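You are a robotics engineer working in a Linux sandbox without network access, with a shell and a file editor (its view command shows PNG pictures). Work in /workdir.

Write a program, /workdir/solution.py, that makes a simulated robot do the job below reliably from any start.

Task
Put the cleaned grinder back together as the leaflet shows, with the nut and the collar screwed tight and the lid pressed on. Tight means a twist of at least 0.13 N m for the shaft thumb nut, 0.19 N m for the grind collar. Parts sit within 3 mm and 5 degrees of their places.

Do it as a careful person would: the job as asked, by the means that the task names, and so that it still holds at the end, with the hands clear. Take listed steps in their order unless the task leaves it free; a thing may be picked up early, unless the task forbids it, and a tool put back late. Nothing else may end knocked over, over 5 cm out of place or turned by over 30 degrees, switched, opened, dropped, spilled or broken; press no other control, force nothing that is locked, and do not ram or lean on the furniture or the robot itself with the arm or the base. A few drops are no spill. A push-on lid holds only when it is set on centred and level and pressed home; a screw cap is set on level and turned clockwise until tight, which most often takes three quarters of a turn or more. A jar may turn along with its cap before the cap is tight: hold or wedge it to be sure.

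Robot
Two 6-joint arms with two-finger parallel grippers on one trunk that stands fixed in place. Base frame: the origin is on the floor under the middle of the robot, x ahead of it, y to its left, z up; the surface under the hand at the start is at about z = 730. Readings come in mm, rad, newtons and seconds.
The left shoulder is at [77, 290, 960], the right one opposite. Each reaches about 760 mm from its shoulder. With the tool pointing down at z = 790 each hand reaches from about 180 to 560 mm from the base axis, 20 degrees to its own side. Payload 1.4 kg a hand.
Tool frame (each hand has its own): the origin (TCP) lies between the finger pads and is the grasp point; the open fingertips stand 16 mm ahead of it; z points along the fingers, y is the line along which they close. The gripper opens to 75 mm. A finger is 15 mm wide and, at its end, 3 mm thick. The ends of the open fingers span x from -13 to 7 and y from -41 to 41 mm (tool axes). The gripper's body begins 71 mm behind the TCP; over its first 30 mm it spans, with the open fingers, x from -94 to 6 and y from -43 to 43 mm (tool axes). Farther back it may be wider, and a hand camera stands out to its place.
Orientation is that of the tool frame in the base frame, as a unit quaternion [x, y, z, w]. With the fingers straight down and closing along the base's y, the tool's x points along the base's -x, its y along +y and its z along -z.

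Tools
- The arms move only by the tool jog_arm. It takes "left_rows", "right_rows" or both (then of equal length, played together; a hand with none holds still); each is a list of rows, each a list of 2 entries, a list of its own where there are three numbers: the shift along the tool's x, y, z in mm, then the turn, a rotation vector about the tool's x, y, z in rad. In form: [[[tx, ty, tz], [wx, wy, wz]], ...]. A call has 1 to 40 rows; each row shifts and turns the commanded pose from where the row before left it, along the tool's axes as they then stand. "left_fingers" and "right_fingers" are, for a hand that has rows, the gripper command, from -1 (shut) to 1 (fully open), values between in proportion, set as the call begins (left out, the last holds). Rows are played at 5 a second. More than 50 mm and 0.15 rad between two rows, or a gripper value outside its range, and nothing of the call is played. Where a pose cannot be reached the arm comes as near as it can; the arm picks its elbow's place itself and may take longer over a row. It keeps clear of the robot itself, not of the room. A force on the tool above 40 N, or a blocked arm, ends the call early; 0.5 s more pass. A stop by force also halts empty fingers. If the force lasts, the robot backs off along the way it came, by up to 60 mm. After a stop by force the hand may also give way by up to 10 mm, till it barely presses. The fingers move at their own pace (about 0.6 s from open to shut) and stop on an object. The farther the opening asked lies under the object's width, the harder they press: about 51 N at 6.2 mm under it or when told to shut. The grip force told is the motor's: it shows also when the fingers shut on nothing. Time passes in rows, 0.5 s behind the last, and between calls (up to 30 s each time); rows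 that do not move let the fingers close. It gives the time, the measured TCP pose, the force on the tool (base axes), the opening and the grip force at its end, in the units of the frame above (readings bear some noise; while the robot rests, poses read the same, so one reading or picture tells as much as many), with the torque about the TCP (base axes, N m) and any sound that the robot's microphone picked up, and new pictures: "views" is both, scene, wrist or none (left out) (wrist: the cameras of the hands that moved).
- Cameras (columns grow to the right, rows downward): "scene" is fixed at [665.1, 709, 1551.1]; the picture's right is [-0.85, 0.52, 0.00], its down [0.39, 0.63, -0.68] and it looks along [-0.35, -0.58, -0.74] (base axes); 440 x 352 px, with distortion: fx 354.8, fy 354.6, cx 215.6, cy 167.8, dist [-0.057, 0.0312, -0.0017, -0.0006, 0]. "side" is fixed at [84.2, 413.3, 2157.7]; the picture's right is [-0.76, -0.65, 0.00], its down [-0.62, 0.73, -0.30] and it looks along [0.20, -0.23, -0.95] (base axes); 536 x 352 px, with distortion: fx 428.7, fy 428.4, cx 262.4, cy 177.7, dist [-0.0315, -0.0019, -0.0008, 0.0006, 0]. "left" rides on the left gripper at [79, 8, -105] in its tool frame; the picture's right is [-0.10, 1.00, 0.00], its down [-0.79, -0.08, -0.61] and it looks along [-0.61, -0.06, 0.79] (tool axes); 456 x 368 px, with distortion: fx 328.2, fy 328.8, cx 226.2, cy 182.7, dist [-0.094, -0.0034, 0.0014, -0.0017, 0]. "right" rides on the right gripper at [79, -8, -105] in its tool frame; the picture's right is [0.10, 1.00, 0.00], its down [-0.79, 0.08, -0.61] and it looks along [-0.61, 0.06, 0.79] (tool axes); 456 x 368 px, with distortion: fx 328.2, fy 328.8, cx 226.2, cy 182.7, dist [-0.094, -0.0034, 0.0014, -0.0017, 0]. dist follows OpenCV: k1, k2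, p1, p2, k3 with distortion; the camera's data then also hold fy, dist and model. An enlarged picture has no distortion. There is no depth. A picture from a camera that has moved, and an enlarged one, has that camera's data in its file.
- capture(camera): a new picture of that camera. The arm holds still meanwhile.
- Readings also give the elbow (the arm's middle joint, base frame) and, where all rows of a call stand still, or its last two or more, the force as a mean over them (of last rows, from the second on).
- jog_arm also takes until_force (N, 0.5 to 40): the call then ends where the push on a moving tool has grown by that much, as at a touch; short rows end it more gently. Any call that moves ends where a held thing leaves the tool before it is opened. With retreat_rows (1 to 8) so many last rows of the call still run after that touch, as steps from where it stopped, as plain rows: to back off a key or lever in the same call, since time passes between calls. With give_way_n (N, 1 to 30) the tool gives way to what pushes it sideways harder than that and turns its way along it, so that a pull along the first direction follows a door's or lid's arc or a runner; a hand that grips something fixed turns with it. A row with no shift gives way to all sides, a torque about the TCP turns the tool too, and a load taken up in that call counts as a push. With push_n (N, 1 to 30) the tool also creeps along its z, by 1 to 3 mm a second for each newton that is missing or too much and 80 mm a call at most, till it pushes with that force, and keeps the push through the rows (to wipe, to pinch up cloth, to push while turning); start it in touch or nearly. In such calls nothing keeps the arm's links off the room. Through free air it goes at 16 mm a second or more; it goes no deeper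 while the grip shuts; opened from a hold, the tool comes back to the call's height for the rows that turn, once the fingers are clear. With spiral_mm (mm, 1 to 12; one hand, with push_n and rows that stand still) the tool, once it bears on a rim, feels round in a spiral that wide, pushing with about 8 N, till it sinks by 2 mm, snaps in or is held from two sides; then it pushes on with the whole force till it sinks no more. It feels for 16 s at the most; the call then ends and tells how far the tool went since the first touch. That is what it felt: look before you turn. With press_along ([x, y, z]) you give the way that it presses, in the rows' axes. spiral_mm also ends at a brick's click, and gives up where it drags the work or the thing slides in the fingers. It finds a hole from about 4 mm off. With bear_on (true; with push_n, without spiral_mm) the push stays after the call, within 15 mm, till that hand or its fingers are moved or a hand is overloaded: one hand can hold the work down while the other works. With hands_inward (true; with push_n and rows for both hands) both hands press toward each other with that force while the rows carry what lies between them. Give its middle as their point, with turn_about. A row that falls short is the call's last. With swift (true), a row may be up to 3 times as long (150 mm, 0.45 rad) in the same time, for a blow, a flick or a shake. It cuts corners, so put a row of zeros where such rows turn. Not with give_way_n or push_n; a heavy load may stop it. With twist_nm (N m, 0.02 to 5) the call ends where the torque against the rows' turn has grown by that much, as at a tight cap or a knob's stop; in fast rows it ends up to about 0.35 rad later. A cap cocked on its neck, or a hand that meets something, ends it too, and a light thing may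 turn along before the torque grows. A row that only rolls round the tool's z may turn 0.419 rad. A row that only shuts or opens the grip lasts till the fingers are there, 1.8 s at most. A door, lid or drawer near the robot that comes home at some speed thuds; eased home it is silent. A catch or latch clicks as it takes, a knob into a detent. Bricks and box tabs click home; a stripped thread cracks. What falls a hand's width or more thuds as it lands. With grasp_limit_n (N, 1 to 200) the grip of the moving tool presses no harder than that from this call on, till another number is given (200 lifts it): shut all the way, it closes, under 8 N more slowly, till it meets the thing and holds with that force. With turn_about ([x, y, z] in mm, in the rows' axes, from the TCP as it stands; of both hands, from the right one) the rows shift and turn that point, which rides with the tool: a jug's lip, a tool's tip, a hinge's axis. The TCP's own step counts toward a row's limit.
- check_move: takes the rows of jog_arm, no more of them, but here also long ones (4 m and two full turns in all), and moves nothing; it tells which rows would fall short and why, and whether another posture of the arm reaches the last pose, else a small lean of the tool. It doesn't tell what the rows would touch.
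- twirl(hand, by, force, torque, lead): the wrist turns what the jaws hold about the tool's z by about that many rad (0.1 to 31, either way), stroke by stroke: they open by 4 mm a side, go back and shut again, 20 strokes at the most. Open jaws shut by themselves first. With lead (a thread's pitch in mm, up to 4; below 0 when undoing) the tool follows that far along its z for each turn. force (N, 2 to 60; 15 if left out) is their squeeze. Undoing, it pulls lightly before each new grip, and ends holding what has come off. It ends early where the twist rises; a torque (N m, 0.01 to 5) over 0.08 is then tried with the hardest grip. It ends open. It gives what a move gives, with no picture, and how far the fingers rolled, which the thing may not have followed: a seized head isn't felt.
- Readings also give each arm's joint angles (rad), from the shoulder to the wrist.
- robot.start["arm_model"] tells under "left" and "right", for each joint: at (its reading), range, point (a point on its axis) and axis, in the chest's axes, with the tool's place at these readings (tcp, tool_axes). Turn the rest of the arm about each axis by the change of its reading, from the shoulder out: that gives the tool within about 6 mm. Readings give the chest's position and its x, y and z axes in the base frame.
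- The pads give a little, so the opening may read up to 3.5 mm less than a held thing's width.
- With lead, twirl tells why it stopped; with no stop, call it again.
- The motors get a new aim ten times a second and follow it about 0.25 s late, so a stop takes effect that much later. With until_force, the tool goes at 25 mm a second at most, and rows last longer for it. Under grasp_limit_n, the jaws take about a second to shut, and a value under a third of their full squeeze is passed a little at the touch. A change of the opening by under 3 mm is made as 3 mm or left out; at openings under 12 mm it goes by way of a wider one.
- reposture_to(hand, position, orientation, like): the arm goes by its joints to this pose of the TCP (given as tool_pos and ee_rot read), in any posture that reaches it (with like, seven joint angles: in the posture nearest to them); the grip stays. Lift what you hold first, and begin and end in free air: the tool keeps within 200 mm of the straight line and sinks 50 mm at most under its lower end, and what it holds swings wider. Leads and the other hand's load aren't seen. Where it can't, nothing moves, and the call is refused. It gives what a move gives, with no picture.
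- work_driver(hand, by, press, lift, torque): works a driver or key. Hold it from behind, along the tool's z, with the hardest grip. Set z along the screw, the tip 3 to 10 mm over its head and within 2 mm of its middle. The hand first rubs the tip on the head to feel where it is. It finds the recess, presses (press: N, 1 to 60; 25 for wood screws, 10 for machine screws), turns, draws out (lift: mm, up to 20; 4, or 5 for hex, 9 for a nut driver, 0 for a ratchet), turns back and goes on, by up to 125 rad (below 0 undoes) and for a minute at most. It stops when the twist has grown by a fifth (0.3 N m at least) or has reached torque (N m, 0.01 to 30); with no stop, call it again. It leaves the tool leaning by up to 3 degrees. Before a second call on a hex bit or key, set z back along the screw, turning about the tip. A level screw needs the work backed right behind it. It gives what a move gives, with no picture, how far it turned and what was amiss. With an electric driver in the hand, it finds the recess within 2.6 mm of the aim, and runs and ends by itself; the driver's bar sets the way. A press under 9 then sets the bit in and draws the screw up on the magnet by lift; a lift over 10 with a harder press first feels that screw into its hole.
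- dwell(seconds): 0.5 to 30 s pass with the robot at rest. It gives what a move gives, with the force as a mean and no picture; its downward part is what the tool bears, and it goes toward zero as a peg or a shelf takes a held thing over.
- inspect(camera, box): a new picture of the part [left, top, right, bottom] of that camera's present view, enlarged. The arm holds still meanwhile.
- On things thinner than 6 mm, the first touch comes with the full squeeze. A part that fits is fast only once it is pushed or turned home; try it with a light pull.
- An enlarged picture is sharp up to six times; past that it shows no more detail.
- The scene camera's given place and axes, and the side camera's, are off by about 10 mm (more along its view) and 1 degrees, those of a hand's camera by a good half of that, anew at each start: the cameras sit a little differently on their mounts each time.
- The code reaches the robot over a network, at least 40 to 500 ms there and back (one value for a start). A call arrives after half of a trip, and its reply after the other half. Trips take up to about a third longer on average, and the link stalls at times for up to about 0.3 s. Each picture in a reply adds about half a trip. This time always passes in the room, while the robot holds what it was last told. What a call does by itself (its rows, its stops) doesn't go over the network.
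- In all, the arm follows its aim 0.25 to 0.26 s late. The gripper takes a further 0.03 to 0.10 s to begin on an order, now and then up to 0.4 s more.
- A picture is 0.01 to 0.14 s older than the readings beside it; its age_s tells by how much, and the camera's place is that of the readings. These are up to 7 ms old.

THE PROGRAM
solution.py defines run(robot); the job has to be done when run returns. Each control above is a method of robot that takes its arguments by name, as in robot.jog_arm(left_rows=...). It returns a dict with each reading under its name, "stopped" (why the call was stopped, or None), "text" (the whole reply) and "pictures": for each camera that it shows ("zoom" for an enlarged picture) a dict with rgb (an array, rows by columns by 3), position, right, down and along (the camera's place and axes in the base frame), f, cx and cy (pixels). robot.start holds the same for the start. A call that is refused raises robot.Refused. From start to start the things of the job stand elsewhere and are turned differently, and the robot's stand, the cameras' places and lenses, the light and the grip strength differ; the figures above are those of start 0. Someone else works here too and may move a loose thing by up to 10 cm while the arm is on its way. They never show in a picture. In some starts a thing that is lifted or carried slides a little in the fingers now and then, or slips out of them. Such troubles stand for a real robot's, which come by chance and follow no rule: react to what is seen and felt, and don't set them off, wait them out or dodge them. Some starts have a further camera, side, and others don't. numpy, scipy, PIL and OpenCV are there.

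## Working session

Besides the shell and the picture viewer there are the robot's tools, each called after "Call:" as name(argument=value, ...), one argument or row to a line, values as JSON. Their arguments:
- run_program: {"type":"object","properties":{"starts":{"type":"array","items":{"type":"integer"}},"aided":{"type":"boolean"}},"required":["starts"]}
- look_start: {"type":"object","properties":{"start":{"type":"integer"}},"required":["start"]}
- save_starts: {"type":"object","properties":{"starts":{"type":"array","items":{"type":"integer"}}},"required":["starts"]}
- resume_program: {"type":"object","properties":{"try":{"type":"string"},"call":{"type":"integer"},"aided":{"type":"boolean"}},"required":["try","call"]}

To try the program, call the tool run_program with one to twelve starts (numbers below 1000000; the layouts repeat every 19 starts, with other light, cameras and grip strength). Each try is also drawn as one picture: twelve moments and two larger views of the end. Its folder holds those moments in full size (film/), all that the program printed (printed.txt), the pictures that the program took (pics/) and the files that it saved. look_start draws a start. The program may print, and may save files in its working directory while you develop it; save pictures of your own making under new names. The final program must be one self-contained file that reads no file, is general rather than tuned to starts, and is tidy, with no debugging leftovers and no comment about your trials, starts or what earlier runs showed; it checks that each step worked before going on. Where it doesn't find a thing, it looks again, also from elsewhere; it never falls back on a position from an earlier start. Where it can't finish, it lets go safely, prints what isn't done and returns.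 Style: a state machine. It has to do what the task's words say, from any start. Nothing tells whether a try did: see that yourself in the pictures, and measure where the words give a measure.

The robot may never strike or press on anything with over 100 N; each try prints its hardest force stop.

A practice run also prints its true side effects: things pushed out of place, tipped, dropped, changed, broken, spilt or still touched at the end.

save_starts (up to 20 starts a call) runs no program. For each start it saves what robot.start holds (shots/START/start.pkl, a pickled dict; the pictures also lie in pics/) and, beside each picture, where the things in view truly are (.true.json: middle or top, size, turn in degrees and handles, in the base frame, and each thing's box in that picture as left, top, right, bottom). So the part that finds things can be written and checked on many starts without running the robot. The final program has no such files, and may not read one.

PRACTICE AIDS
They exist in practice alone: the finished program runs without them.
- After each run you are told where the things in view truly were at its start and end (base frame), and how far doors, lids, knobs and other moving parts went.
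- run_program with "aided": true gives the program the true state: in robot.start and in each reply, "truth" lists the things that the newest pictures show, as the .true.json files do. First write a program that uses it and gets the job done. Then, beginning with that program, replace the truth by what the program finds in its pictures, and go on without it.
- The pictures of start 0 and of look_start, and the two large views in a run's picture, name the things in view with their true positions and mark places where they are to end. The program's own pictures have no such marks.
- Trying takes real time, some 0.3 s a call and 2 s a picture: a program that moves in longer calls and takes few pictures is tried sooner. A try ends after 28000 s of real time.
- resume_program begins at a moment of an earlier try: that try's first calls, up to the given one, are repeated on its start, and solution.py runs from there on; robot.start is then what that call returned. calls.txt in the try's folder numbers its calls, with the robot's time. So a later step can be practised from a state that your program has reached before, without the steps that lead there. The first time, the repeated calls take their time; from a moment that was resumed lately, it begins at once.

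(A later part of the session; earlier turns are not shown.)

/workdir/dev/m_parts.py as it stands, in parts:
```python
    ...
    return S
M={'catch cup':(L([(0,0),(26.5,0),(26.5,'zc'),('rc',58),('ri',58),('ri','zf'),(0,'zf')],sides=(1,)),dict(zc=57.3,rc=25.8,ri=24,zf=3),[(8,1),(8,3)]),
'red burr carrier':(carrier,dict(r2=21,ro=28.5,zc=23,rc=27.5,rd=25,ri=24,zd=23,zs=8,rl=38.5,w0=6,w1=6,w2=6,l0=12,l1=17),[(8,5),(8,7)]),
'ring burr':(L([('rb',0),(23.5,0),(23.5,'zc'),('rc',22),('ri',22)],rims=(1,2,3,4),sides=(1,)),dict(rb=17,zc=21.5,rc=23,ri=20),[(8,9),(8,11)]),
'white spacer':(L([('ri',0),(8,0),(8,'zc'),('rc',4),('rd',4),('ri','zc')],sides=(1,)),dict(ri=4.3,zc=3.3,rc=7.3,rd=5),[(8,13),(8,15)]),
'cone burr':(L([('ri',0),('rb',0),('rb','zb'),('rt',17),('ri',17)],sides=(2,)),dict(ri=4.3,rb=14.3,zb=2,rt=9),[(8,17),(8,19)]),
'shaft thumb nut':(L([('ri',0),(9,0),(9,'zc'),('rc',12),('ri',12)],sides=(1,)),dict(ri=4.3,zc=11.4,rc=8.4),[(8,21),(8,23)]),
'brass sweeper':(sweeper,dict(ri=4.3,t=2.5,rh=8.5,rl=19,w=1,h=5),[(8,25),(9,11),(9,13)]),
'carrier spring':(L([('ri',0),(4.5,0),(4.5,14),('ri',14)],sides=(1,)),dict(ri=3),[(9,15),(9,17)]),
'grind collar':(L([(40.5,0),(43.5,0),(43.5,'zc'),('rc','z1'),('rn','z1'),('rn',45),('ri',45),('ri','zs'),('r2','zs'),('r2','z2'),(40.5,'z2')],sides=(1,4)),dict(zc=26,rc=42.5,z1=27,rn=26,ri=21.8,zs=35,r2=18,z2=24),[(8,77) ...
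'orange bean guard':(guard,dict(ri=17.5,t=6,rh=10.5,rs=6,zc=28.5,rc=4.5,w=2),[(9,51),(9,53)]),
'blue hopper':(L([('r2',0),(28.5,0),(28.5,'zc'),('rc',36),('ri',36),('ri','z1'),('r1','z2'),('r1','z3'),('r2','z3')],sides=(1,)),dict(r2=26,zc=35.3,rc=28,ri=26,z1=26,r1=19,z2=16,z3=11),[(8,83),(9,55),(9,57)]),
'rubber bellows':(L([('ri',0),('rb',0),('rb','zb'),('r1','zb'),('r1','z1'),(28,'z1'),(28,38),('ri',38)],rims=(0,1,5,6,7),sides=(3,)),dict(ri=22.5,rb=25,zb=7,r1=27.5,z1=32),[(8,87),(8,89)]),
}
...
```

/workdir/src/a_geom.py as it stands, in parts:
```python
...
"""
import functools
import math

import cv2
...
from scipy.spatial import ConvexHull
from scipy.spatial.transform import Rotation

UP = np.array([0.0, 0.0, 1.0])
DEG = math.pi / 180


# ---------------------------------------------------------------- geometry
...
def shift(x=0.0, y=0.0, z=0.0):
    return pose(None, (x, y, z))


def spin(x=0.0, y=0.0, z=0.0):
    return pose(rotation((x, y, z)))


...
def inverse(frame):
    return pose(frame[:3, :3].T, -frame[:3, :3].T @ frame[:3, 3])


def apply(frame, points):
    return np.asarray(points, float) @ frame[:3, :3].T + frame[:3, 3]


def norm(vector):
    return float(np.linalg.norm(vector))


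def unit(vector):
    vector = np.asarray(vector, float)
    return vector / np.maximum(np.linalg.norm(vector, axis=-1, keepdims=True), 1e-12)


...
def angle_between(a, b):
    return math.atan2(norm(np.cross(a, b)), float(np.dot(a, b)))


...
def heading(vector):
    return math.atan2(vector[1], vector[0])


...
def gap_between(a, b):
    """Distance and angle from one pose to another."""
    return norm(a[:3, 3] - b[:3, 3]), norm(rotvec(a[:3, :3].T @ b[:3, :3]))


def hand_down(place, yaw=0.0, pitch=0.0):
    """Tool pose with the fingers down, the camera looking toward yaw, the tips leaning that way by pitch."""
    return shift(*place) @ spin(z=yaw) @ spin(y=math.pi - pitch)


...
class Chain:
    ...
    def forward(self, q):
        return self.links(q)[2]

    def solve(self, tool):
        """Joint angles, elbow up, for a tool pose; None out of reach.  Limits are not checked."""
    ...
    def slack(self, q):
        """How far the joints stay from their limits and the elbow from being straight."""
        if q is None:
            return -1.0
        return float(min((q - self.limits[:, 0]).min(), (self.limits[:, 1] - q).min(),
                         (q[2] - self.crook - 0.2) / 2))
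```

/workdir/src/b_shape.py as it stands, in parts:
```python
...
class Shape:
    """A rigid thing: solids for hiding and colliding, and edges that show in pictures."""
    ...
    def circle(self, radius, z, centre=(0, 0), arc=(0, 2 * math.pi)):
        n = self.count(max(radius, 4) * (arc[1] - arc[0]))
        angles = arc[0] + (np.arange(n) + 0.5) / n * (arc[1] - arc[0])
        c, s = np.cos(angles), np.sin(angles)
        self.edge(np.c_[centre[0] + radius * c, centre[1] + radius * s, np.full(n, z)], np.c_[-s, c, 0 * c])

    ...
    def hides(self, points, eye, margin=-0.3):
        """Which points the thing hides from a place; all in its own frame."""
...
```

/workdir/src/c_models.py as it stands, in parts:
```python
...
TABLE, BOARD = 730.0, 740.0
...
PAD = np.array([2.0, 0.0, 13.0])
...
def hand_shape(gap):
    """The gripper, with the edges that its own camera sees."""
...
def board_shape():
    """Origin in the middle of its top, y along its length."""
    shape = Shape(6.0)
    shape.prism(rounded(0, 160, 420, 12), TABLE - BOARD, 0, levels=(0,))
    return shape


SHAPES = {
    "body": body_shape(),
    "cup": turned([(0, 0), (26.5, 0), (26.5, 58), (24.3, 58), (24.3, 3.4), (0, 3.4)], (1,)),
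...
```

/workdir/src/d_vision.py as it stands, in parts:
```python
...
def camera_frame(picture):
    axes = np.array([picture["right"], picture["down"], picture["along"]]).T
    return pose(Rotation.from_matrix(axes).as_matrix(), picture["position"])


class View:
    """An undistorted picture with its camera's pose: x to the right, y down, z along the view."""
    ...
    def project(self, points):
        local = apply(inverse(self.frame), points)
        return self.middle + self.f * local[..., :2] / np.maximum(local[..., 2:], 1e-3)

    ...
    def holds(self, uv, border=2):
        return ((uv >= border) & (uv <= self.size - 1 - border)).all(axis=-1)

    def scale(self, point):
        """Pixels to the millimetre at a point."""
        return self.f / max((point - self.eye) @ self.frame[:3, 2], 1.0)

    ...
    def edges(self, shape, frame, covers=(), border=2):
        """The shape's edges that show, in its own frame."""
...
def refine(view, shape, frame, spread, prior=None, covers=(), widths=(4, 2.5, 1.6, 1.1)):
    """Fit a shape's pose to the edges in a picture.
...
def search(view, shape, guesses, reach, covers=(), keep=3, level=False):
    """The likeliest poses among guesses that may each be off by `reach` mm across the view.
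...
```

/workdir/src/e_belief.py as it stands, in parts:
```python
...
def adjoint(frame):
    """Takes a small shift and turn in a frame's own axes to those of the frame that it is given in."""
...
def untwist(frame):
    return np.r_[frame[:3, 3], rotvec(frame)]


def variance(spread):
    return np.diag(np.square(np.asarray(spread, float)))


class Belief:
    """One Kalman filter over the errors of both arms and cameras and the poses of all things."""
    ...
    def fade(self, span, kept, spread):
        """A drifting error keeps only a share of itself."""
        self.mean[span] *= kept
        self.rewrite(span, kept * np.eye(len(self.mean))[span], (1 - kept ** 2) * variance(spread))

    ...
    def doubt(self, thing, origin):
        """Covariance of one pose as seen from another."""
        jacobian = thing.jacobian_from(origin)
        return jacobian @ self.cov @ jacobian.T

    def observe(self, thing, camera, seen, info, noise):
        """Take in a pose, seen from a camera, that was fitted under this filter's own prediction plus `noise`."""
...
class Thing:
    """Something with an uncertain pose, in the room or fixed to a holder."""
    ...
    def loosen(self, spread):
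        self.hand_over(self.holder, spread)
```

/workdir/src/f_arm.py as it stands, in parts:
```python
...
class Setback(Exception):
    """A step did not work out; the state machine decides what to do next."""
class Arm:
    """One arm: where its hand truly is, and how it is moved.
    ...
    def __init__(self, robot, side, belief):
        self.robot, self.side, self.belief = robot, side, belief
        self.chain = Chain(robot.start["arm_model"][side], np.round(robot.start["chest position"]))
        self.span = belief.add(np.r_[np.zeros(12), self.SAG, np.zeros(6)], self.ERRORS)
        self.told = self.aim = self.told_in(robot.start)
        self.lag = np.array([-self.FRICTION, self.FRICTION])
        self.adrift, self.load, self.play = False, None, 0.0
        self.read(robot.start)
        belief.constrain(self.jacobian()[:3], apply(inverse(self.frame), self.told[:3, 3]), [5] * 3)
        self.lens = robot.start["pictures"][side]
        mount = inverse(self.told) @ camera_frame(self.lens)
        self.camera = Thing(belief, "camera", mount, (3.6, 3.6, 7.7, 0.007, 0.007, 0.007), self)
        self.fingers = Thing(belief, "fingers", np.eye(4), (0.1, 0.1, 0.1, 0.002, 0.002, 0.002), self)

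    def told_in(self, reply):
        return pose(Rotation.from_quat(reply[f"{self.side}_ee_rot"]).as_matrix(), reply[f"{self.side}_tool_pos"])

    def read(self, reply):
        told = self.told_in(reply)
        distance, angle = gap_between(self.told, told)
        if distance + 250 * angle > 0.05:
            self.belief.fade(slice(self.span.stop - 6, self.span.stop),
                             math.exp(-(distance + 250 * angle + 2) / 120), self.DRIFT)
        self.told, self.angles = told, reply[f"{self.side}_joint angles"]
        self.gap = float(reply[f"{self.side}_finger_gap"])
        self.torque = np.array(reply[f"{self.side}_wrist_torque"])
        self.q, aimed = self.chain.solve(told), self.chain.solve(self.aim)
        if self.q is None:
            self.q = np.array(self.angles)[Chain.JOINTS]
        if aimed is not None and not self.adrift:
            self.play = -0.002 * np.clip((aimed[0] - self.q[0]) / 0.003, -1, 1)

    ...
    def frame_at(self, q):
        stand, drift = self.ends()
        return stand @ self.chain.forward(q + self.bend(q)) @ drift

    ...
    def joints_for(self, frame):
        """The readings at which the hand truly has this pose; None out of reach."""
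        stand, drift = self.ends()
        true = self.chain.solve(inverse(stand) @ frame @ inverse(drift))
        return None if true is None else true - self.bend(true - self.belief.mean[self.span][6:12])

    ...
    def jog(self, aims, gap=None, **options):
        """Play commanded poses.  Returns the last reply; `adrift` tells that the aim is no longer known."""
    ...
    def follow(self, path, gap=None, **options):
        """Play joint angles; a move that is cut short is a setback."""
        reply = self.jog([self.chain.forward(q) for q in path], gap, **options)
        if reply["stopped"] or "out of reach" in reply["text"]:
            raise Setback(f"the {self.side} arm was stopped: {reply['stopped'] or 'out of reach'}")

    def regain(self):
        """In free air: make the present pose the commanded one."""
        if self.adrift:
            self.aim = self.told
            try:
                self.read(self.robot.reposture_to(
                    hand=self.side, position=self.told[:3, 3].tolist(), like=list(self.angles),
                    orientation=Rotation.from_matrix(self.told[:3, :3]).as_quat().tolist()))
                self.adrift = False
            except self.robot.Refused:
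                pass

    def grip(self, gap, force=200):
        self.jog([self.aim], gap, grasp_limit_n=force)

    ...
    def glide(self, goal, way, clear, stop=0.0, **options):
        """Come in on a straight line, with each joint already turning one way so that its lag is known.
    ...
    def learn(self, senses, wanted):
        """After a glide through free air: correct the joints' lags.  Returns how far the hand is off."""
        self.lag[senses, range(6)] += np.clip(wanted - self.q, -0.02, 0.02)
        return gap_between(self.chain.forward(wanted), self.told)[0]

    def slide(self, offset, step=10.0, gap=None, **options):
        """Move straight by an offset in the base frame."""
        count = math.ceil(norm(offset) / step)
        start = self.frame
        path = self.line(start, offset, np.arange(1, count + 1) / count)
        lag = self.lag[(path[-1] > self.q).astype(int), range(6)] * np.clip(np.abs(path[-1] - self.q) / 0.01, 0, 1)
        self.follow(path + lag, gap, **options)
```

```bash
cd /workdir; cat > src/g_room.py <<'E'


# ---------------------------------------------------------------- keeping clear

def probes(shape):
    """Points on a shape's edges, as balls without size."""
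    points = shape.points[::max(1, len(shape.points) // 150)]
    return np.c_[points, np.zeros(len(points))]


def moved(frame, balls):
    return np.c_[apply(frame, balls[:, :3]), balls[:, 3]]


class Room:
    """What one arm has to keep clear of: the table, the things, the robot's trunk and the other arm."""

    MARGIN = 14.0

    def __init__(self, arm, placed, other=None):
        """`placed` are (shape, pose) pairs, `other` the balls of the other arm."""
        self.arm, self.other = arm, other
        self.solids = [(shape, inverse(frame)) for shape, frame in placed]
        self.centres = np.array([apply(frame, (shape.low + shape.high) / 2) for shape, frame in placed]).reshape(-1, 3)
        self.radii = np.array([norm(shape.high - shape.low) / 2 for shape, _ in placed])

    def around(self, balls, cap=MARGIN):
        """The least distance from the balls to the table and the things."""
        least = min(cap, (balls[:, 2] - balls[:, 3]).min() - TABLE)
        apart = cdist(self.centres, balls[:, :3]) - balls[:, 3] - self.radii[:, None]
        for i in np.nonzero((apart < least).any(axis=1))[0]:
            (shape, back), near = self.solids[i], balls[apart[i] < max(least, 0)]
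            if len(near):
                distance = shape.distance(apply(back, near[:, :3]), max(least, 0) + near[:, 3].max() + 1)
                least = min(least, (distance - near[:, 3]).min())
        return float(least)

    def from_robot(self, q, frame):
        balls = self.arm.balls(q, None, frame)[6:]
        least = (SHAPES["trunk"].distance(balls[:, :3], 80) - balls[:, 3]).min()
        if self.other is not None:
            least = min(least, (cdist(balls[:, :3], self.other[:, :3]) - balls[:, 3:] - self.other[:, 3]).min())
        return float(least)

    def clearance(self, q, gap, load=None, cap=MARGIN, frame=None):
        """The room round the arm at these joint angles; `load` are the balls of what it holds."""
        frame = self.arm.frame_at(q) if frame is None else frame
        balls = self.arm.balls(q, gap, frame)
        if load is not None:
            balls = np.vstack([balls, moved(frame, load)])
        return min(self.around(balls, cap), self.from_robot(q, frame))

    def at(self, frame, gap, load=None, cap=MARGIN, slack=0.04):
        """The room round the arm with the hand at a pose; far below zero out of reach."""
        q = self.arm.joints_for(frame)
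        return self.clearance(q, gap, load, cap, frame) if self.arm.chain.slack(q) > slack else -100.0

    def route(self, goal, gap, load=None):
        """Joint angles, closely spaced, from where the arm is to a goal; the way keeps clear."""
        chain, start = self.arm.chain, self.arm.q
        ends = [(chain.forward(q)[:3, 3], self.clearance(q, gap, load)) for q in (start, goal)]

        def steps(a, b):
            return np.linspace(a, b, 2 + int(np.abs((b - a) * (30, 30, 25, 17, 14, 10)).max()))[1:]

        def free(q):
            place = chain.forward(q)[:3, 3]
            need = min([self.MARGIN] + [room + 0.15 * norm(place - end) for end, room in ends]) - 1.5
            return chain.slack(q) > 0 and self.clearance(q, gap, load) >= need

        def raised(q, by):
            if not by:
                return q
            tool = chain.forward(q)
            inward = unit(np.r_[(chain.base - tool[:3, 3])[:2], 0])
            tries = [chain.solve(shift(*(by * (UP + k * inward))) @ tool) for k in (0, 0.4, 0.8)]
            return next((q for q in tries if chain.slack(q) > 0.02), q - by / 450 * np.array([0, 1, 0, 0, 0, 0]))

        rises = sorted(itertools.product((0, 40, 90, 150, 220, 290), repeat=2), key=sum)
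        ways = itertools.chain(
            ([raised(start, a), raised(goal, b)] for a, b in rises),
            ([raised(start, a), raised((start + goal) / 2, 150) + RANDOM.normal(0, 0.3, 6), raised(goal, b)]
             for a, b in RANDOM.choice((0, 40, 90, 150), (200, 2))))
        tested = {}
        for way in ways:
            legs = [(a, b) for a, b in zip([start, *way], [*way, goal]) if a is not b]
            for a, b in legs:
                key = a.tobytes() + b.tobytes()
                if key not in tested:
                    tested[key] = all(free(q) for q in RANDOM.permutation(steps(a, b)))
                if not tested[key]:
                    break
            else:
                return np.vstack([steps(a, b) for a, b in legs])
        raise Setback(f"no clear way for the {self.arm.side} arm")
E
cat > src/h_bench.py <<'E'


# ---------------------------------------------------------------- the bench: looking and travelling

class Bench:
    """Both arms, the things on the table, and what the hand cameras tell about them."""

    SHARPEST = 6.5

    def __init__(self, robot):
        self.robot, self.belief = robot, Belief()
        self.arms = [Arm(robot, side, self.belief) for side in ("left", "right")]
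        self.things = []
        for arm in self.arms:
            self.calibrate(arm, robot.start["pictures"][arm.side])

    def other(self, arm):
        return self.arms[1 - self.arms.index(arm)]

    def add(self, kind, frame, spread):
        self.things.append(Thing(self.belief, kind, frame, spread))
        return self.things[-1]

    def room(self, arm, skip=(), also=(), alone=False):
        other = self.other(arm)
        placed = [(thing.shape, thing.frame) for thing in self.things if thing is not arm.load and thing not in skip]
        return Room(arm, placed + list(also), None if alone else other.balls(other.q))

    def travel(self, arm, frame, gap=None):
        """Bring the hand to a pose through free air."""
        arm.regain()
        goal = arm.joints_for(frame)
        if arm.chain.slack(goal) < 0:
            raise Setback(f"the {arm.side} arm cannot reach there")
        load = moved(arm.load.local, probes(arm.load.shape)) if arm.load else None
        path = self.room(arm).route(goal, arm.gap if gap is None else max(gap, arm.gap), load)
        arm.travel(path, gap)

    # Pictures

    def snap(self, arm, points=None, spare=0.0):
        """A picture from a hand, enlarged so that it just holds these points with some millimetres to spare."""
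        lens = arm.lens
        size, middle = np.array(lens["rgb"].shape[1::-1]), np.array([lens["cx"], lens["cy"]])
        box = np.r_[0, 0, size]
        if points is not None:
            local = apply(inverse(arm.camera.frame), points)
            depth = max(float(np.median(local[:, 2])), 50.0)
            flat = np.clip(local[:, :2] / np.maximum(local[:, 2:], 20), -0.8, 0.8)
            uv = middle + lens["f"] * flat * (1 + lens["dist"][0] * (flat ** 2).sum(axis=1, keepdims=True))
            low, high = uv.min(axis=0) - spare * lens["f"] / depth, uv.max(axis=0) + spare * lens["f"] / depth
            low, high = np.clip(low, 0, size), np.clip(high, 0, size)
            half = size / 2 * min(1, max(((high - low) / size).max(), lens["f"] / depth / self.SHARPEST, 1 / 6))
            centre = np.clip((low + high) / 2, half, size - half)
            box = np.r_[centre - half, centre + half]
        reply = self.robot.inspect(camera=arm.side, box=np.round(box).astype(int).tolist())
        arm.read(reply)
        return View(reply["pictures"]["zoom"], arm.camera.frame)

    def covers(self, but=None):
        things = [(thing.shape, thing.frame, 0.4) for thing in self.things if thing is not but and thing.kind != "board"]
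        return things + [(hand_shape(round(arm.gap)), arm.frame, 1.0) for arm in self.arms]

    def fit(self, view, camera, thing, shape=None, covers=None, least=0.45):
        """Find a thing near where it is expected and take that in.  Returns the fit, or None."""
        view.frame = camera.frame
        shape, frame = shape or thing.shape, thing.frame
        covers = self.covers(thing) if covers is None else covers
        points = view.edges(shape, frame, covers)[0]
        if len(points) < 12:
            return None
        centre, size = points.mean(axis=0), 2 * norm(points.std(axis=0))
        ray = centre - apply(inverse(frame), view.eye)
        noise = variance([0.08] * 3 + [0.001 + 0.15 / size] * 3)
        noise[:3, :3] += np.outer(ray, ray) * (0.0015 + 0.08 / size) ** 2
        noise = adjoint(shift(*centre)) @ noise @ adjoint(shift(*centre)).T
        cov = self.belief.doubt(thing, camera) + noise
        there = adjoint(shift(*-centre))[:3]
        there, ray = there @ cov @ there.T, unit(ray)
        across = np.eye(3) - np.outer(ray, ray)
        reach, depth = 3 * math.sqrt(np.linalg.eigvalsh(across @ there @ across)[-1]), math.sqrt(ray @ there @ ray)
        starts = [frame]
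        if reach * view.scale(apply(frame, centre)) > 4:
            depths = (0, -1.3 * depth, 1.3 * depth) if depth > 3 else (0,)
            starts += search(view, shape, [frame @ shift(*(ray * d)) for d in depths], reach, covers)
        stiffness = np.linalg.inv(cov)
        fits = [refine(view, shape, start, stiffness, frame, covers) for start in starts]
        misses = [untwist(inverse(frame) @ fit.frame) for fit in fits]
        merits = [fit.score - 0.004 * miss @ stiffness @ miss for fit, miss in zip(fits, misses)]
        best = fits[int(np.argmax(merits))]
        if max(merits) < least:
            return None
        self.belief.observe(thing, camera, inverse(view.frame) @ best.frame, best.info, noise)
        return best

    def calibrate(self, arm, picture):
        """Learn where the camera sits from the fingers that it sees."""
        return self.fit(View(picture), arm.camera, arm.fingers, hand_shape(round(arm.gap, 1)), ())

    def sight(self, arm, things, points=None, spare=6.0):
        """Look at things, and tell for each whether it was found."""
        if points is None:
            points = np.vstack([apply(thing.frame, thing.shape.points) for thing in things])
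        spread = max(math.sqrt(np.diag(self.belief.doubt(thing, arm.camera))[:3].max()) for thing in things)
        view = self.snap(arm, points, spare + 2.5 * spread)
        return [self.fit(view, arm.camera, thing) for thing in things]

    def viewpoint(self, arm, point, distance, yaws=None, pitches=(10, 0, 25, 40, -15), room=None):
        """The handiest pose from which the camera sees a point, a little below the fingertips."""
        room = room or self.room(arm)
        aim = apply(arm.camera.local, distance * unit((0, -0.2, 1)))
        radial = heading(point - arm.chain.base)
        yaws = radial + np.array([0, -20, 20, -45, 45, -75, 75]) * DEG if yaws is None else yaws
        load = moved(arm.load.local, probes(arm.load.shape)) if arm.load else None
        covers = [cover for cover in self.covers() if cover[0].distance(apply(inverse(cover[1]), [point]))[0] > 5]
        for (i, yaw), (k, pitch) in sorted(itertools.product(enumerate(yaws), enumerate(pitches)),
                                           key=lambda pair: pair[0][0] + pair[1][0]):
            frame = hand_down(point, yaw, pitch * DEG) @ shift(*-aim)
            eye = apply(frame, arm.camera.local[:3, 3])
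            hidden = any(shape.hides(apply(inverse(where), [point]), apply(inverse(where), eye), 5.0)[0]
                         for shape, where, _ in covers[:-2])
            if not hidden and room.at(frame, arm.gap, load, 20) >= 18:
                return frame
        return None
E
python3 - <<'E'
p='/workdir/src/f_arm.py'; s=open(p).read()
s=s.replace('''    def regain(self):''','''    def travel(self, path, gap=None):
        """Play a closely spaced path in rows as long as allowed, slowing toward both ends."""
        poses = [self.chain.forward(q) for q in np.vstack([self.q, path])]
        lengths = np.cumsum([0] + [max(np.divide(gap_between(a, b), (46, 0.14))) for a, b in zip(poses, poses[1:])])
        count = math.ceil(lengths[-1] + 0.1)
        marks = np.cumsum(np.r_[0.5, np.ones(count - 1), 0.4, 0.15, 0])
        marks *= lengths[-1] / marks[-1]
        self.follow(np.array([np.interp(marks, lengths, joint) for joint in np.vstack([self.q, path]).T]).T, gap)

    def regain(self):''')
open(p,'w').write(s)
p='/workdir/src/a_geom.py'; s=open(p).read()
s=s.replace("import functools\n","import functools\nimport itertools\n").replace("from scipy.spatial.transform","from scipy.spatial.distance import cdist\nfrom scipy.spatial.transform")
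s=s.replace("DEG = math.pi / 180\n","DEG = math.pi / 180\nRANDOM = np.random.default_rng(1)\n")
open(p,'w').write(s)
p='/workdir/src/c_models.py'; s=open(p).read()
s=s.replace('''SHAPES = {
''','''def trunk_shape():
    shape = Shape()
    shape.box((-300, 130), (-400, 400), (700, 880), shown=False)
    shape.box((-300, 60), (-100, 100), (700, 1600), shown=False)
    return shape


SHAPES = {
    "trunk": trunk_shape(),
    "board": board_shape(),
''')
open(p,'w').write(s)
E
cat > dev/build.sh <<'E'
#!/bin/bash
# usage: build.sh [dev files...]  -> solution.py
cd /workdir; cat src/*.py > solution.py
for f in "$@"; do cat dev/$f.py >> solution.py; done
python3 -m py_compile solution.py && wc -l solution.py
E
chmod +x dev/build.sh
cat > dev/dbg.py <<'E'

# ======== debugging hooks (not part of the final program)
import pickle, time, os, traceback
np.set_printoptions(precision=2, suppress=True, linewidth=200)
NAMES = {"body": "blue grinder body", "cup": "catch cup", "chute": "grinder chute", "sweeper": "brass sweeper", "cone": "cone burr", "spacer": "white spacer", "nut": "shaft thumb nut", "spring": "carrier spring", "carrier": "red burr carrier", "ring": "ring burr", "collar": "grind collar", "guard": "orange bean guard", "hopper": "blue hopper", "bellows": "rubber bellows", "lid": "walnut bellows lid"}
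DBG = dict(n=0, truth=None, calls=0, t=0, log=[], t0=time.time(), text=False)
class Spy:
    def __init__(s, r): s._r = r; s.start = r.start; s.Refused = r.Refused; DBG['truth'] = r.start.get('truth')
    def __getattr__(s, name):
        f = getattr(s._r, name)
        def call(**k):
            DBG['calls'] += 1
            o = f(**k); DBG['t'] = o.get('time', DBG['t']); DBG['last'] = o
            if o.get('truth'): DBG['truth'] = o['truth']
            extra = [l for l in o['text'].split('\n') if l.strip() and not l.startswith(('left_', 'right_', 'chest', 'time', 'picture', 'truth'))]
            if name not in ('inspect', 'capture', 'check_move') and (extra and DBG['text'] or o.get('stopped') or any(w in o['text'] for w in ('sound', 'reach', 'thud', 'click', 'crack'))):
                print('   [%d %s]' % (DBG['calls'], name), ' | '.join(extra)[:400], 'STOP:%s' % o['stopped'] if o.get('stopped') else '')
            return o
        return call
def stamp(): return '[c%d t%.0f r%.0f]' % (DBG['calls'], DBG['t'], time.time() - DBG['t0'])
def truth_err(thing):
    if not DBG['truth'] or thing.kind not in NAMES: return ''
    ts = [t for t in DBG['truth'] if t['name'] == NAMES[thing.kind]]
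    if not ts: return 'no truth'
    m = apply(thing.frame, (38.7, 0, 87)) if thing.kind == 'body' else thing.middle
    t = min(ts, key=lambda t: norm(m - t['centre']))
    return 'err %s tilt %.1f/%s' % (np.round(m - t['centre'], 1), angle_between(thing.frame[:3, 2], UP) / DEG, t.get('tilt'))
def mark(view, shape, frame, covers, colour):
    if not hasattr(view, 'canvas'):
        view.canvas = cv2.resize(np.ascontiguousarray(view.rgb[..., ::-1]), None, fx=1.5, fy=1.5, interpolation=cv2.INTER_CUBIC); DBG['n'] += 1; view.n = DBG['n']; view.label = ''
    p, _ = view.edges(shape, frame, covers)
    for u in view.project(apply(frame, p)): cv2.circle(view.canvas, tuple(((u + 0.5) * 24 - 8).astype(int)), 12, colour, -1, cv2.LINE_AA, 4)
def flush(view, label):
    view.label += ' ' + label
    im = np.ascontiguousarray(view.canvas[::-1, ::-1] if getattr(view, 'flip', True) else view.canvas).copy(); cv2.putText(im, '%d%s' % (view.n, view.label), (3, 20), 0, 0.7, (0, 255, 255), 2)
    os.makedirs('dbg', exist_ok=True); cv2.imwrite('dbg/%03d.jpg' % view.n, im, [1, 90])
_fit = Bench.fit
def fit_dbg(self, view, camera, thing, shape=None, covers=None, **k):
    before = thing.frame; rel0 = inverse(camera.frame) @ before
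    r = _fit(self, view, camera, thing, shape, covers, **k)
    view.frame = camera.frame
    mark(view, shape or thing.shape, thing.frame, self.covers(thing) if covers is None else covers, (0, 255, 0) if r else (0, 0, 255))
    flush(view, '%s:%s' % (thing.kind, '%.2f' % r.score if r else 'X'))
    c = (shape or thing.shape).points.mean(axis=0) if thing.kind != 'body' else np.array([0, 0, 150.])
    d = apply(inverse(camera.frame) @ thing.frame, c) - apply(rel0, c)
    print('   pic%d %s %s %s moved(cam) %s %s' % (view.n, getattr(camera.holder, 'side', 'scene')[0], thing.kind, '%.2f/%d' % (r.score, r.count) if r else 'FAIL', np.round(d, 1), truth_err(thing)))
    DBG['log'].append(dict(n=view.n, kind=thing.kind, pic=dict(rgb=view.rgb, f=view.f, cx=view.middle[0], cy=view.middle[1], position=view.eye.copy(), right=view.frame[:3, 0], down=view.frame[:3, 1], along=view.frame[:3, 2]), frame=thing.frame, ok=bool(r), hands=[(a.gap, a.frame) for a in self.arms], things=[(t.kind, t.frame) for t in self.things], truth=DBG['truth']))
    return r
Bench.fit = fit_dbg
def shot(bench, arm, points=None, spare=10, label='shot'):
    v = bench.snap(arm, points, spare); mark(v, Shape(), np.eye(4), (), (0, 0, 0)); flush(v, label); print('   pic%d %s' % (v.n, label))
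    DBG['log'].append(dict(n=v.n, kind=label, pic=dict(rgb=v.rgb, f=v.f, cx=v.middle[0], cy=v.middle[1], position=v.eye.copy(), right=v.frame[:3, 0], down=v.frame[:3, 1], along=v.frame[:3, 2]), hands=[(a.gap, a.frame) for a in bench.arms], things=[(t.kind, t.frame) for t in bench.things], truth=DBG['truth']))
    return v
def save_log(): pickle.dump(DBG['log'], open('log.pkl', 'wb'))
def from_truth(bench, truth):
    out = {}
    for t in truth:
        kind = [k for k, n in NAMES.items() if n == t['name']]
        if not kind: continue
        kind = kind[0]; S = SHAPES[kind]; tl = 0.002 if t['tilt'] < 1 else 0.3
        if kind == 'body': F = shift(*t['centre']) @ spin(z=(t['yaw'] - 90) * DEG) @ shift(-38.7, 0, -87); sp = [5, 5, .3 if t['tilt'] < 1 else 5, tl / 3, tl / 3, 0.03]
        else:
            F = shift(*t['centre']) @ spin(z=t['yaw'] * DEG) @ shift(z=-(S.low[2] + S.high[2]) / 2); sp = [4, 4, .3 if t['tilt'] < 1 else 3, tl, tl, 0.5]
        th = bench.add(kind, F, sp); out.setdefault(kind, []).append(th)
        if kind == 'spacer' and abs(t['centre'][2] - 750) < 1: out['board'] = [bench.add('board', shift(t['centre'][0] + 20, t['centre'][1] - 375, 740), [3, 3, .1, .001, .001, .01])]
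    return out
E
cat > dev/e_body.py <<'E'

def probe(robot, arm, frames):
    rows = []; c = arm.aim
    for P in frames:
        d = untwist(inverse(c) @ P); rows.append([d[:3].tolist(), d[3:].tolist()]); c = P
    return robot.check_move(**{arm.side + '_rows': rows})
def run(robot):
    robot = Spy(robot); DBG['text'] = True
    try: work(robot)
    except Exception: traceback.print_exc(); print(traceback.format_exc())
    save_log()
def work(robot):
    b = Bench(robot); L, R = b.arms
    T = from_truth(b, robot.start['truth']); body = T['body'][0]
    print([ (t['name'],t['centre']) for t in robot.start['truth']])
    o = probe(robot, L, [hand_down((x, 300, 790)) for x in range(360, 180, -10)]); print(o['text']); print({k:v for k,v in o.items() if k!='text' and not k.startswith(('left_','right_'))})
    b.travel(R, hand_down((330, -380, 980), -0.2)); print(stamp())
    crown = apply(body.frame, (0, 0, 140))
    for yaws in ([-0.2], [-1.2], [-0.7]):
        F = b.viewpoint(L, crown, 230, yaws)
        if F is None: print('no view', yaws); continue
        b.travel(L, F); b.sight(L, [body]); print(stamp())
    rad = heading(crown - L.chain.base)
    G = hand_down(apply(body.frame, (0, 0, 152)), rad, 10 * DEG) @ shift(*-PAD)
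    print('room', b.room(L).at(G, 24), b.room(L).at(G, 8))
    b.travel(L, shift(z=45) @ G, 24); b.sight(L, [body], apply(body.frame, body.shape.points[body.shape.points[:, 2] > 95]))
    for k in range(2):
        G = hand_down(apply(body.frame, (0, 0, 150)), rad, 10 * DEG) @ shift(*-PAD)
        s, w = L.glide(G, UP, 30, 30); print('glide', L.learn(s, w), L.lag * 1000, s)
        b.sight(L, [body], apply(body.frame, body.shape.points[body.shape.points[:, 2] > 95]))
    G = hand_down(apply(body.frame, (0, 0, 150)), rad, 10 * DEG) @ shift(*-PAD)
    s, w = L.glide(G, UP, 30); print('glide', L.learn(s, w), L.lag * 1000, s)
    b.sight(L, [body], apply(body.frame, body.shape.points[body.shape.points[:, 2] > 95]))
    print('off', (inverse(G) @ L.frame)[:3, 3])
    L.grip(0); print('gap', L.gap, DBG['last']['left_grip_force'], stamp())
    body.loosen([.5] * 3 + [.01] * 3)
    b.sight(L, [body], apply(body.frame, body.shape.points[body.shape.points[:, 2] > 95]))
    a0 = L.aim
    for h in (8, 16, 24, 32, 45, 60):
        o = L.jog([shift(z=h) @ a0] * 3)
        print(h, 'rise', L.told[:3, 3] - a0[:3, 3], 'F', o['left_mean force'], o['left_wrist_torque'], 'gap', L.gap)
        body.loosen([4] * 3 + [.04] * 3)
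        b.sight(L, [body], apply(body.frame, body.shape.points[body.shape.points[:, 2] > 95]))
    L.jog([shift(x=-30, z=60) @ a0, shift(x=-60, y=30, z=60) @ a0])
    for h in (45, 30, 15, 5, -3):
        o = L.jog([shift(x=-60, y=30, z=h) @ a0] * 2)
    L.grip(30); L.slide(UP * 60)
    body.loosen([25] * 3 + [.04] * 3); b.sight(L, [body]); print(stamp())
E
dev/build.sh dbg e_body
```

```text
1351 solution.py
```

Call:
run_program(
  starts=[11],
  aided=true,
)

```text
start 11: the program ran to its end; ended at 5 s after 4 calls; force stops 0; side effects: none; picture: runs/012_start11/film.png
truly, at the start (base frame, mm): blue grinder body middle [377.0, -5.0, 827.0], turned -90.0 degrees; catch cup middle [352.0, 194.0, 769.0], turned -95.0 degrees; grinder chute middle [494.0, -8.0, 757.0], turned 177.0 degrees; brass sweeper middle [221.0, 369.0, 741.0], turned 139.0 degrees; cone burr middle [314.0, 322.0, 748.0], turned -79.0 degrees; white spacer middle [380.0, 370.0, 750.0], turned -90.0 degrees; carrier spring middle [339.0, 262.0, 747.0], turned -48.0 degrees; carrier spring middle [455.0, 119.0, 747.0], turned 48.0 degrees; carrier spring middle [389.0, 141.0, 747.0], turned -172.0 degrees; red burr carrier middle [482.0, 179.0, 752.0], turned -169.0 degrees; ring burr middle [492.0, 410.0, 751.0], turned -111.0 degrees; orange bean guard middle [227.0, -267.0, 751.0], turned 127.0 degrees; blue hopper middle [357.0, -307.0, 758.0], turned -165.0 degrees; rubber bellows middle [435.0, -216.0, 759.0], turned 87.0 degrees; shaft thumb nut middle [222.0, 292.0, 736.0], turned -46.0 degrees; grind collar middle [328.0, -134.0, 762.0], turned -72.0 degrees
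truly, at the end (base frame, mm): blue grinder body middle [377.0, -5.0, 827.0], turned -90.0 degrees; catch cup middle [352.0, 194.0, 769.0], turned -95.0 degrees; grinder chute middle [494.0, -8.0, 757.0], turned 177.0 degrees; brass sweeper middle [221.0, 369.0, 741.0], turned 139.0 degrees; cone burr middle [314.0, 322.0, 748.0], turned -79.0 degrees; white spacer middle [380.0, 370.0, 750.0], turned -90.0 degrees; carrier spring middle [339.0, 262.0, 747.0], turned -48.0 degrees; carrier spring middle [455.0, 119.0, 747.0], turned 48.0 degrees; carrier spring middle [389.0, 141.0, 747.0], turned -172.0 degrees; red burr carrier middle [482.0, 179.0, 752.0], turned -169.0 degrees; ring burr middle [492.0, 410.0, 751.0], turned -111.0 degrees; orange bean guard middle [227.0, -267.0, 751.0], turned 127.0 degrees; blue hopper middle [357.0, -307.0, 758.0], turned -165.0 degrees; rubber bellows middle [435.0, -216.0, 759.0], turned 87.0 degrees; shaft thumb nut middle [222.0, 292.0, 736.0], turned -46.0 degrees; grind collar middle [328.0, -134.0, 762.0], turned -72.0 degrees
410.0, 751.0], 'size': [47.0, 47.0, 22.0], 'yaw': -111.0, 'tilt': 0, 'foot_top_z': [740.0, 762.0]}, {'name': 'orange bean guard', 'centre': [227.0, -267.0, 751.0], 'size': [43.0, 43.0, 30.0], 'yaw': 127.0, 'tilt': 20, 'foot_top_z': [727.0, 776.0]}, {'name': 'blue hopper', 'centre': [357.0, -307.0, 758.0], 'size': [57.0, 57.0, 36.0], 'yaw': -165.0, 'tilt': 0, 'foot_top_z': [740.0, 776.0]}, {'name': 'rubber bellows', 'centre': [435.0, -216.0, 759.0], 'size': [56.0, 56.0, 38.0], 'yaw': 87.0, 'tilt': 0, 'foot_top_z': [740.0, 778.0]}, {'name': 'shaft thumb nut', 'centre': [222.0, 292.0, 736.0], 'size': [18.0, 18.0, 12.0], 'yaw': -46.0, 'tilt': 0, 'foot_top_z': [730.0, 742.0]}, {'name': 'grind collar',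 'centre': [328.0, -134.0, 762.0], 'size': [87.0, 87.0, 45.0], 'yaw': -72.0, 'tilt': 0, 'foot_top_z': [740.0, 785.0]}], 'pictures': {}}
   [2 jog_arm] right joints allow a turn about the tool's z of: [2.269, -2.094] 
[c2 t3 r2]
   [3 jog_arm] left joints allow a turn about the tool's z of: [2.618, -1.571] 
Traceback (most recent call last):
  File "solution.py", line 1312, in run
    try: work(robot)
         ~~~~^^^^^^^
  File "solution.py", line 1325, in work
    b.travel(L, F); b.sight(L, [body]); print(stamp())
                    ~~~~~~~^^^^^^^^^^^
  File "solution.py", line 1218, in sight
    view = self.snap(arm, points, spare + 2.5 * spread)
  File "solution.py", line 1170, in snap
    arm.read(reply)
    ~~~~~~~~^^^^^^^
  File "solution.py", line 857, in read
    told = self.told_in(reply)
  File "solution.py", line 854, in told_in
    return pose(Rotation.from_quat(reply[f"{self.side}_ee_rot"]).as_matrix(), reply[f"{self.side}_tool_pos"])
                                   ~~~~~^^^^^^^^^^^^^^^^^^^^^^^
KeyError: 'left_ee_rot'
Traceback (most recent call last):
  File "solution.py", line 1312, in run
    try: work(robot)
         ~~~~^^^^^^^
  File "solution.py", line 1325, in work
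    b.travel(L, F); b.sight(L, [body]); print(stamp())
                    ~~~~~~~^^^^^^^^^^^
  File "solution.py", line 1218, in sight
    view = self.snap(arm, points, spare + 2.5 * spread)
  File "solution.py", line 1170, in snap
    arm.read(reply)
    ~~~~~~~~^^^^^^^
  File "solution.py", line 857, in read
    told = self.told_in(reply)
  File "solution.py", line 854, in told_in
    return pose(Rotation.from_quat(reply[f"{self.side}_ee_rot"]).as_matrix(), reply[f"{self.side}_tool_pos"])
                                   ~~~~~^^^^^^^^^^^^^^^^^^^^^^^
KeyError: 'left_ee_rot'
```

```bash
cd /workdir; head -c 1800 runs/012_start11/printed.txt | tail -c 1100; python3 - <<'E'
p='/workdir/src/f_arm.py'; s=open(p).read()
s=s.replace('''    def read(self, reply):
        told = self.told_in(reply)
        distance, angle''','''    def read(self, reply):
        self.angles = reply[f"{self.side}_joint angles"]
        self.gap = float(reply[f"{self.side}_finger_gap"])
        self.torque = np.array(reply[f"{self.side}_wrist_torque"])
        self.note(self.told_in(reply))

    def note(self, told):
        distance, angle''')
s=s.replace('''        if distance + 250 * angle > 0.05:
            self.belief.fade(slice(self.span.stop - 6, self.span.stop),
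                             math.exp(-(distance + 250 * angle + 2) / 120), self.DRIFT)
        self.told, self.angles = told, reply[f"{self.side}_joint angles"]
        self.gap = float(reply[f"{self.side}_finger_gap"])
        self.torque = np.array(reply[f"{self.side}_wrist_torque"])
        self.q, aimed''','''        if distance + 250 * angle > 0.3:
            self.belief.fade(slice(self.span.stop - 6, self.span.stop),
                             math.exp(-(distance + 250 * angle + 2) / 120), self.DRIFT)
        self.told = told
        self.q, aimed''')
open(p,'w').write(s)
p='/workdir/src/h_bench.py'; s=open(p).read()
s=s.replace('''        reply = self.robot.inspect(camera=arm.side, box=np.round(box).astype(int).tolist())
        arm.read(reply)
        return View(reply["pictures"]["zoom"], arm.camera.frame)''','''        picture = self.robot.inspect(camera=arm.side, box=np.round(box).astype(int).tolist())["pictures"]["zoom"]
        arm.note(camera_frame(picture) @ inverse(arm.camera.anchor))
        return View(picture, arm.camera.frame)''')
open(p,'w').write(s)
p='/workdir/dev/e_body.py'; s=open(p).read()
s=s.replace('''    print([ (t['name'],t['centre']) for t in robot.start['truth']])
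''','').replace("; print({k:v for k,v in o.items() if k!='text' and not k.startswith(('left_','right_'))})","").replace("traceback.print_exc(); ","")
open(p,'w').write(s)
p='/workdir/dev/dbg.py'; s=open(p).read()
s=s.replace("'picture', 'truth'))","'picture', 'truth', 'left joints allow', 'right joints allow'))")
open(p,'w').write(s)
E
grep -n "fall short" -m3 runs/012_start11/printed.txt | cut -c1-900; dev/build.sh dbg e_body
```

```text
, ('shaft thumb nut', [222.0, 292.0, 736.0]), ('grind collar', [328.0, -134.0, 762.0])]
left hand would fall short: row 17, 18 (row 17: the arm would meet the robot's body; short by 6.0 mm and 0.0 rad; no clear posture reaches the last pose from here; it does with the tool turned by [-0.192, 0.192, 0.0] rad about the base axes)
{'stopped': None, 'left hand would fall short': "row 17, 18 (row 17: the arm would meet the robot's body; short by 6.0 mm and 0.0 rad; no clear posture reaches the last pose from here; it does with the tool turned by [-0.192, 0.192, 0.0] rad about the base axes)", 'truth': [{'name': 'blue grinder body', 'centre': [377.0, -5.0, 827.0], 'size': [110.0, 180.0, 174.0], 'yaw': -90.0, 'tilt': 0, 'foot_top_z': [740.0, 914.0]}, {'name': 'catch cup', 'centre': [352.0, 194.0, 769.0], 'size': [53.0, 53.0, 58.0], 'yaw': -95.0, 'tilt': 0, 'foot_top_z': [740.0, 798.0]}, {'name': 'grinder chute', 'centre': [494.0, -8.0, 757.0], 'size': [22.0, 50.0, 40.0], 'yaw': 177.0, 'tilt': 23, 'foot_top_z': [729.0, 785.0]}, {'name': 'brass sweeper', 'centre': [221.0, 369.0, 741.0], 'size4:left hand would fall short: row 17, 18 (row 17: the arm would meet the robot's body; short by 6.0 mm and 0.0 rad; no clear posture reaches the last pose from here; it does with the tool turned by [-0.192, 0.192, 0.0] rad about the base axes)
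5:{'stopped': None, 'left hand would fall short': "row 17, 18 (row 17: the arm would meet the robot's body; short by 6.0 mm and 0.0 rad; no clear posture reaches the last pose from here; it does with the tool turned by [-0.192, 0.192, 0.0] rad about the base axes)", 'truth': [{'name': 'blue grinder body', 'centre': [377.0, -5.0, 827.0], 'size': [110.0, 180.0, 174.0], 'yaw': -90.0, 'tilt': 0, 'foot_top_z': [740.0, 914.0]}, {'name': 'catch cup', 'centre': [352.0, 194.0, 769.0], 'size': [53.0, 53.0, 58.0], 'yaw': -95.0, 'tilt': 0, 'foot_top_z': [740.0, 798.0]}, {'name': 'grinder chute', 'centre': [494.0, -8.0, 757.0], 'size': [22.0, 50.0, 40.0], 'yaw': 177.0, 'tilt': 23, 'foot_top_z': [729.0, 785.0]}, {'name': 'brass sweeper', 'centre': [221.0, 369.0, 741.0], 'size': [39.0, 39.0, 12.0], 'yaw': 139.0, 'tilt': 15, 'foot_top_z': [728.0, 754.0]}, {'name': 'cone burr', 'centre': [314.0, 322.0, 7
1353 solution.py
```

Call:
run_program(
  starts=[11],
  aided=true,
)

```text
start 11: the program ran to its end; ended at 47 s after 39 calls; force stops 0; side effects: none; picture: runs/013_start11/film.png
truly, at the start (base frame, mm): blue grinder body middle [377.0, -5.0, 827.0], turned -90.0 degrees; catch cup middle [352.0, 194.0, 769.0], turned -95.0 degrees; grinder chute middle [494.0, -8.0, 757.0], turned 177.0 degrees; brass sweeper middle [221.0, 369.0, 741.0], turned 139.0 degrees; cone burr middle [314.0, 322.0, 748.0], turned -79.0 degrees; white spacer middle [380.0, 370.0, 750.0], turned -90.0 degrees; carrier spring middle [339.0, 262.0, 747.0], turned -48.0 degrees; carrier spring middle [455.0, 119.0, 747.0], turned 48.0 degrees; carrier spring middle [389.0, 141.0, 747.0], turned -172.0 degrees; red burr carrier middle [482.0, 179.0, 752.0], turned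 -169.0 degrees; ring burr middle [492.0, 410.0, 751.0], turned -111.0 degrees; orange bean guard middle [227.0, -267.0, 751.0], turned 127.0 degrees; blue hopper middle [357.0, -307.0, 758.0], turned -165.0 degrees; rubber bellows middle [435.0, -216.0, 759.0], turned 87.0 degrees; shaft thumb nut middle [222.0, 292.0, 736.0], turned -46.0 degrees; grind collar middle [328.0, -134.0, 762.0], turned -72.0 degrees
truly, at the end (base frame, mm): blue grinder body middle [322.0, 30.0, 827.0], turned -84.0 degrees; catch cup middle [352.0, 194.0, 769.0], turned -95.0 degrees; grinder chute middle [494.0, -8.0, 757.0], turned 177.0 degrees; brass sweeper middle [221.0, 369.0, 741.0], turned 139.0 degrees; cone burr middle [314.0, 322.0, 748.0], turned -79.0 degrees; white spacer middle [380.0, 370.0, 750.0], turned -90.0 degrees; carrier spring middle [339.0, 262.0, 747.0], turned -48.0 degrees; carrier spring middle [455.0, 119.0, 747.0], turned 48.0 degrees; carrier spring middle [389.0, 141.0, 747.0], turned -172.0 degrees; red burr carrier middle [482.0, 179.0, 752.0], turned -169.0 degrees; ring burr middle [492.0, 410.0, 751.0], turned -111.0 degrees; orange bean guard middle [227.0, -267.0, 751.0], turned 127.0 degrees; blue hopper middle [357.0, -307.0, 758.0], turned -165.0 degrees; rubber bellows middle [435.0, -216.0, 759.0], turned 87.0 degrees; shaft thumb nut middle [222.0, 292.0, 736.0], turned -46.0 degrees; grind collar middle [328.0, -134.0, 762.0], turned -72.0 degrees
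left hand would fall short: row 17, 18 (row 17: the arm would meet the robot's body; short by 6.0 mm and 0.0 rad; no clear posture reaches the last pose from here; it does with the tool turned by [-0.192, 0.192, 0.0] rad about the base axes)
[c2 t3 r2]
   pic3 l body 0.80/1494 moved(cam) [-6.9  7.   4.6] err [-1.  -4.6 -0. ] tilt 0.0/0
[c4 t5 r5]
   pic4 l body 0.79/1728 moved(cam) [-1.2 -0.5 -0.7] err [-1.3 -4.3 -0. ] tilt 0.0/0
[c6 t9 r8]
   pic5 l body 0.79/1536 moved(cam) [-0.6  0.3  0.2] err [-1.3 -4.4 -0. ] tilt 0.0/0
[c8 t12 r10]
room 7.472661097997726 -0.5
   pic6 l body 0.77/1021 moved(cam) [-1.2 -0.3  0. ] err [-1.2 -3.9 -0. ] tilt 0.0/0
glide 0.6394766270649692 [[-4.   -9.25 -5.   -7.21 -4.   -5.  ]
 [ 4.37  7.    8.43  4.    9.36  7.47]] [1 0 1 0 1 1]
   pic7 l body 0.76/1093 moved(cam) [ 0.   0.5 -0.2] err [-1.3 -4.1 -0. ] tilt 0.0/0
glide 0.9791629872692109 [[ -4.   -14.36  -5.   -15.52  -4.    -5.  ]
 [  4.25   7.    15.21   4.     9.57   7.42]] [1 0 1 0 1 1]
   pic8 l body 0.75/1099 moved(cam) [-0.2 -0.2 -0.2] err [-1.3 -4.1 -0. ] tilt 0.0/0
glide 1.0361213139852443 [[-4.   -1.2  -5.    1.23 -4.   -5.  ]
 [ 1.13  7.   -4.79  4.    2.75 -0.03]] [1 0 1 0 1 1]
   pic9 l body 0.78/1053 moved(cam) [-0.8  0.2 -0.2] err [-1.6 -4.1 -0. ] tilt 0.0/0
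off [ 0.95 -0.98  0.18]
gap 7.7 60.4 [c17 t24 r20]
   pic10 l body 0.77/1044 moved(cam) [-0.1 -0.1 -0.1] err [-1.6 -4.1 -0. ] tilt 0.0/0
8 rise [-0.86  2.05 -2.55] F [-1.32, 2.98, -5.54] [-0.15, 0.29, -0.08] gap 7.7
   pic11 l body 0.77/1057 moved(cam) [ 0.1  0.4 -0.6] err [-1.7 -3.9  0.6] tilt 0.0/0
16 rise [-0.86  2.05 -2.25] F [-1.21, 2.86, -6.7] [-0.22, 0.15, -0.08] gap 7.7
   pic12 l body 0.78/1064 moved(cam) [-0.3 -0.1 -0.4] err [-2.1 -3.8  0.8] tilt 0.0/0
24 rise [-0.76  2.15 -1.95] F [-0.85, 2.33, -8.91] [-0.25, 0.08, -0.03] gap 7.7
   pic13 l body 0.77/1068 moved(cam) [ 0.4  0.6 -0.4] err [-1.7 -3.7  1.5] tilt 0.0/0
32 rise [-1.36  2.65 -1.65] F [-2.06, 3.6, -12.72] [-0.16, 0.15, -0.05] gap 7.7
   pic14 l body 0.78/1085 moved(cam) [-0.2 -0.3 -0.8] err [-2.4 -3.1  1.8] tilt 0.1/0
45 rise [-1.16  2.95 -0.85] F [-3.68, 3.94, -16.16] [-0.27, 0.01, 0.01] gap 7.7
   pic15 l body 0.76/1115 moved(cam) [ 0.1  0.4 -0.9] err [-2.6 -2.8  2.8] tilt 0.2/0
60 rise [-1.36  2.25 -0.05] F [-5.53, 4.74, -20.03] [-0.15, -0.12, 0.0] gap 7.7
   pic16 l body 0.78/1177 moved(cam) [-0.1  1.1 -0.4] err [-2.2 -3.   3.8] tilt 0.4/0
   pic17 l body FAIL moved(cam) [0. 0. 0.] err [ 52.8 -38.    3.8] tilt 0.4/0
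[c39 t46 r52]
```

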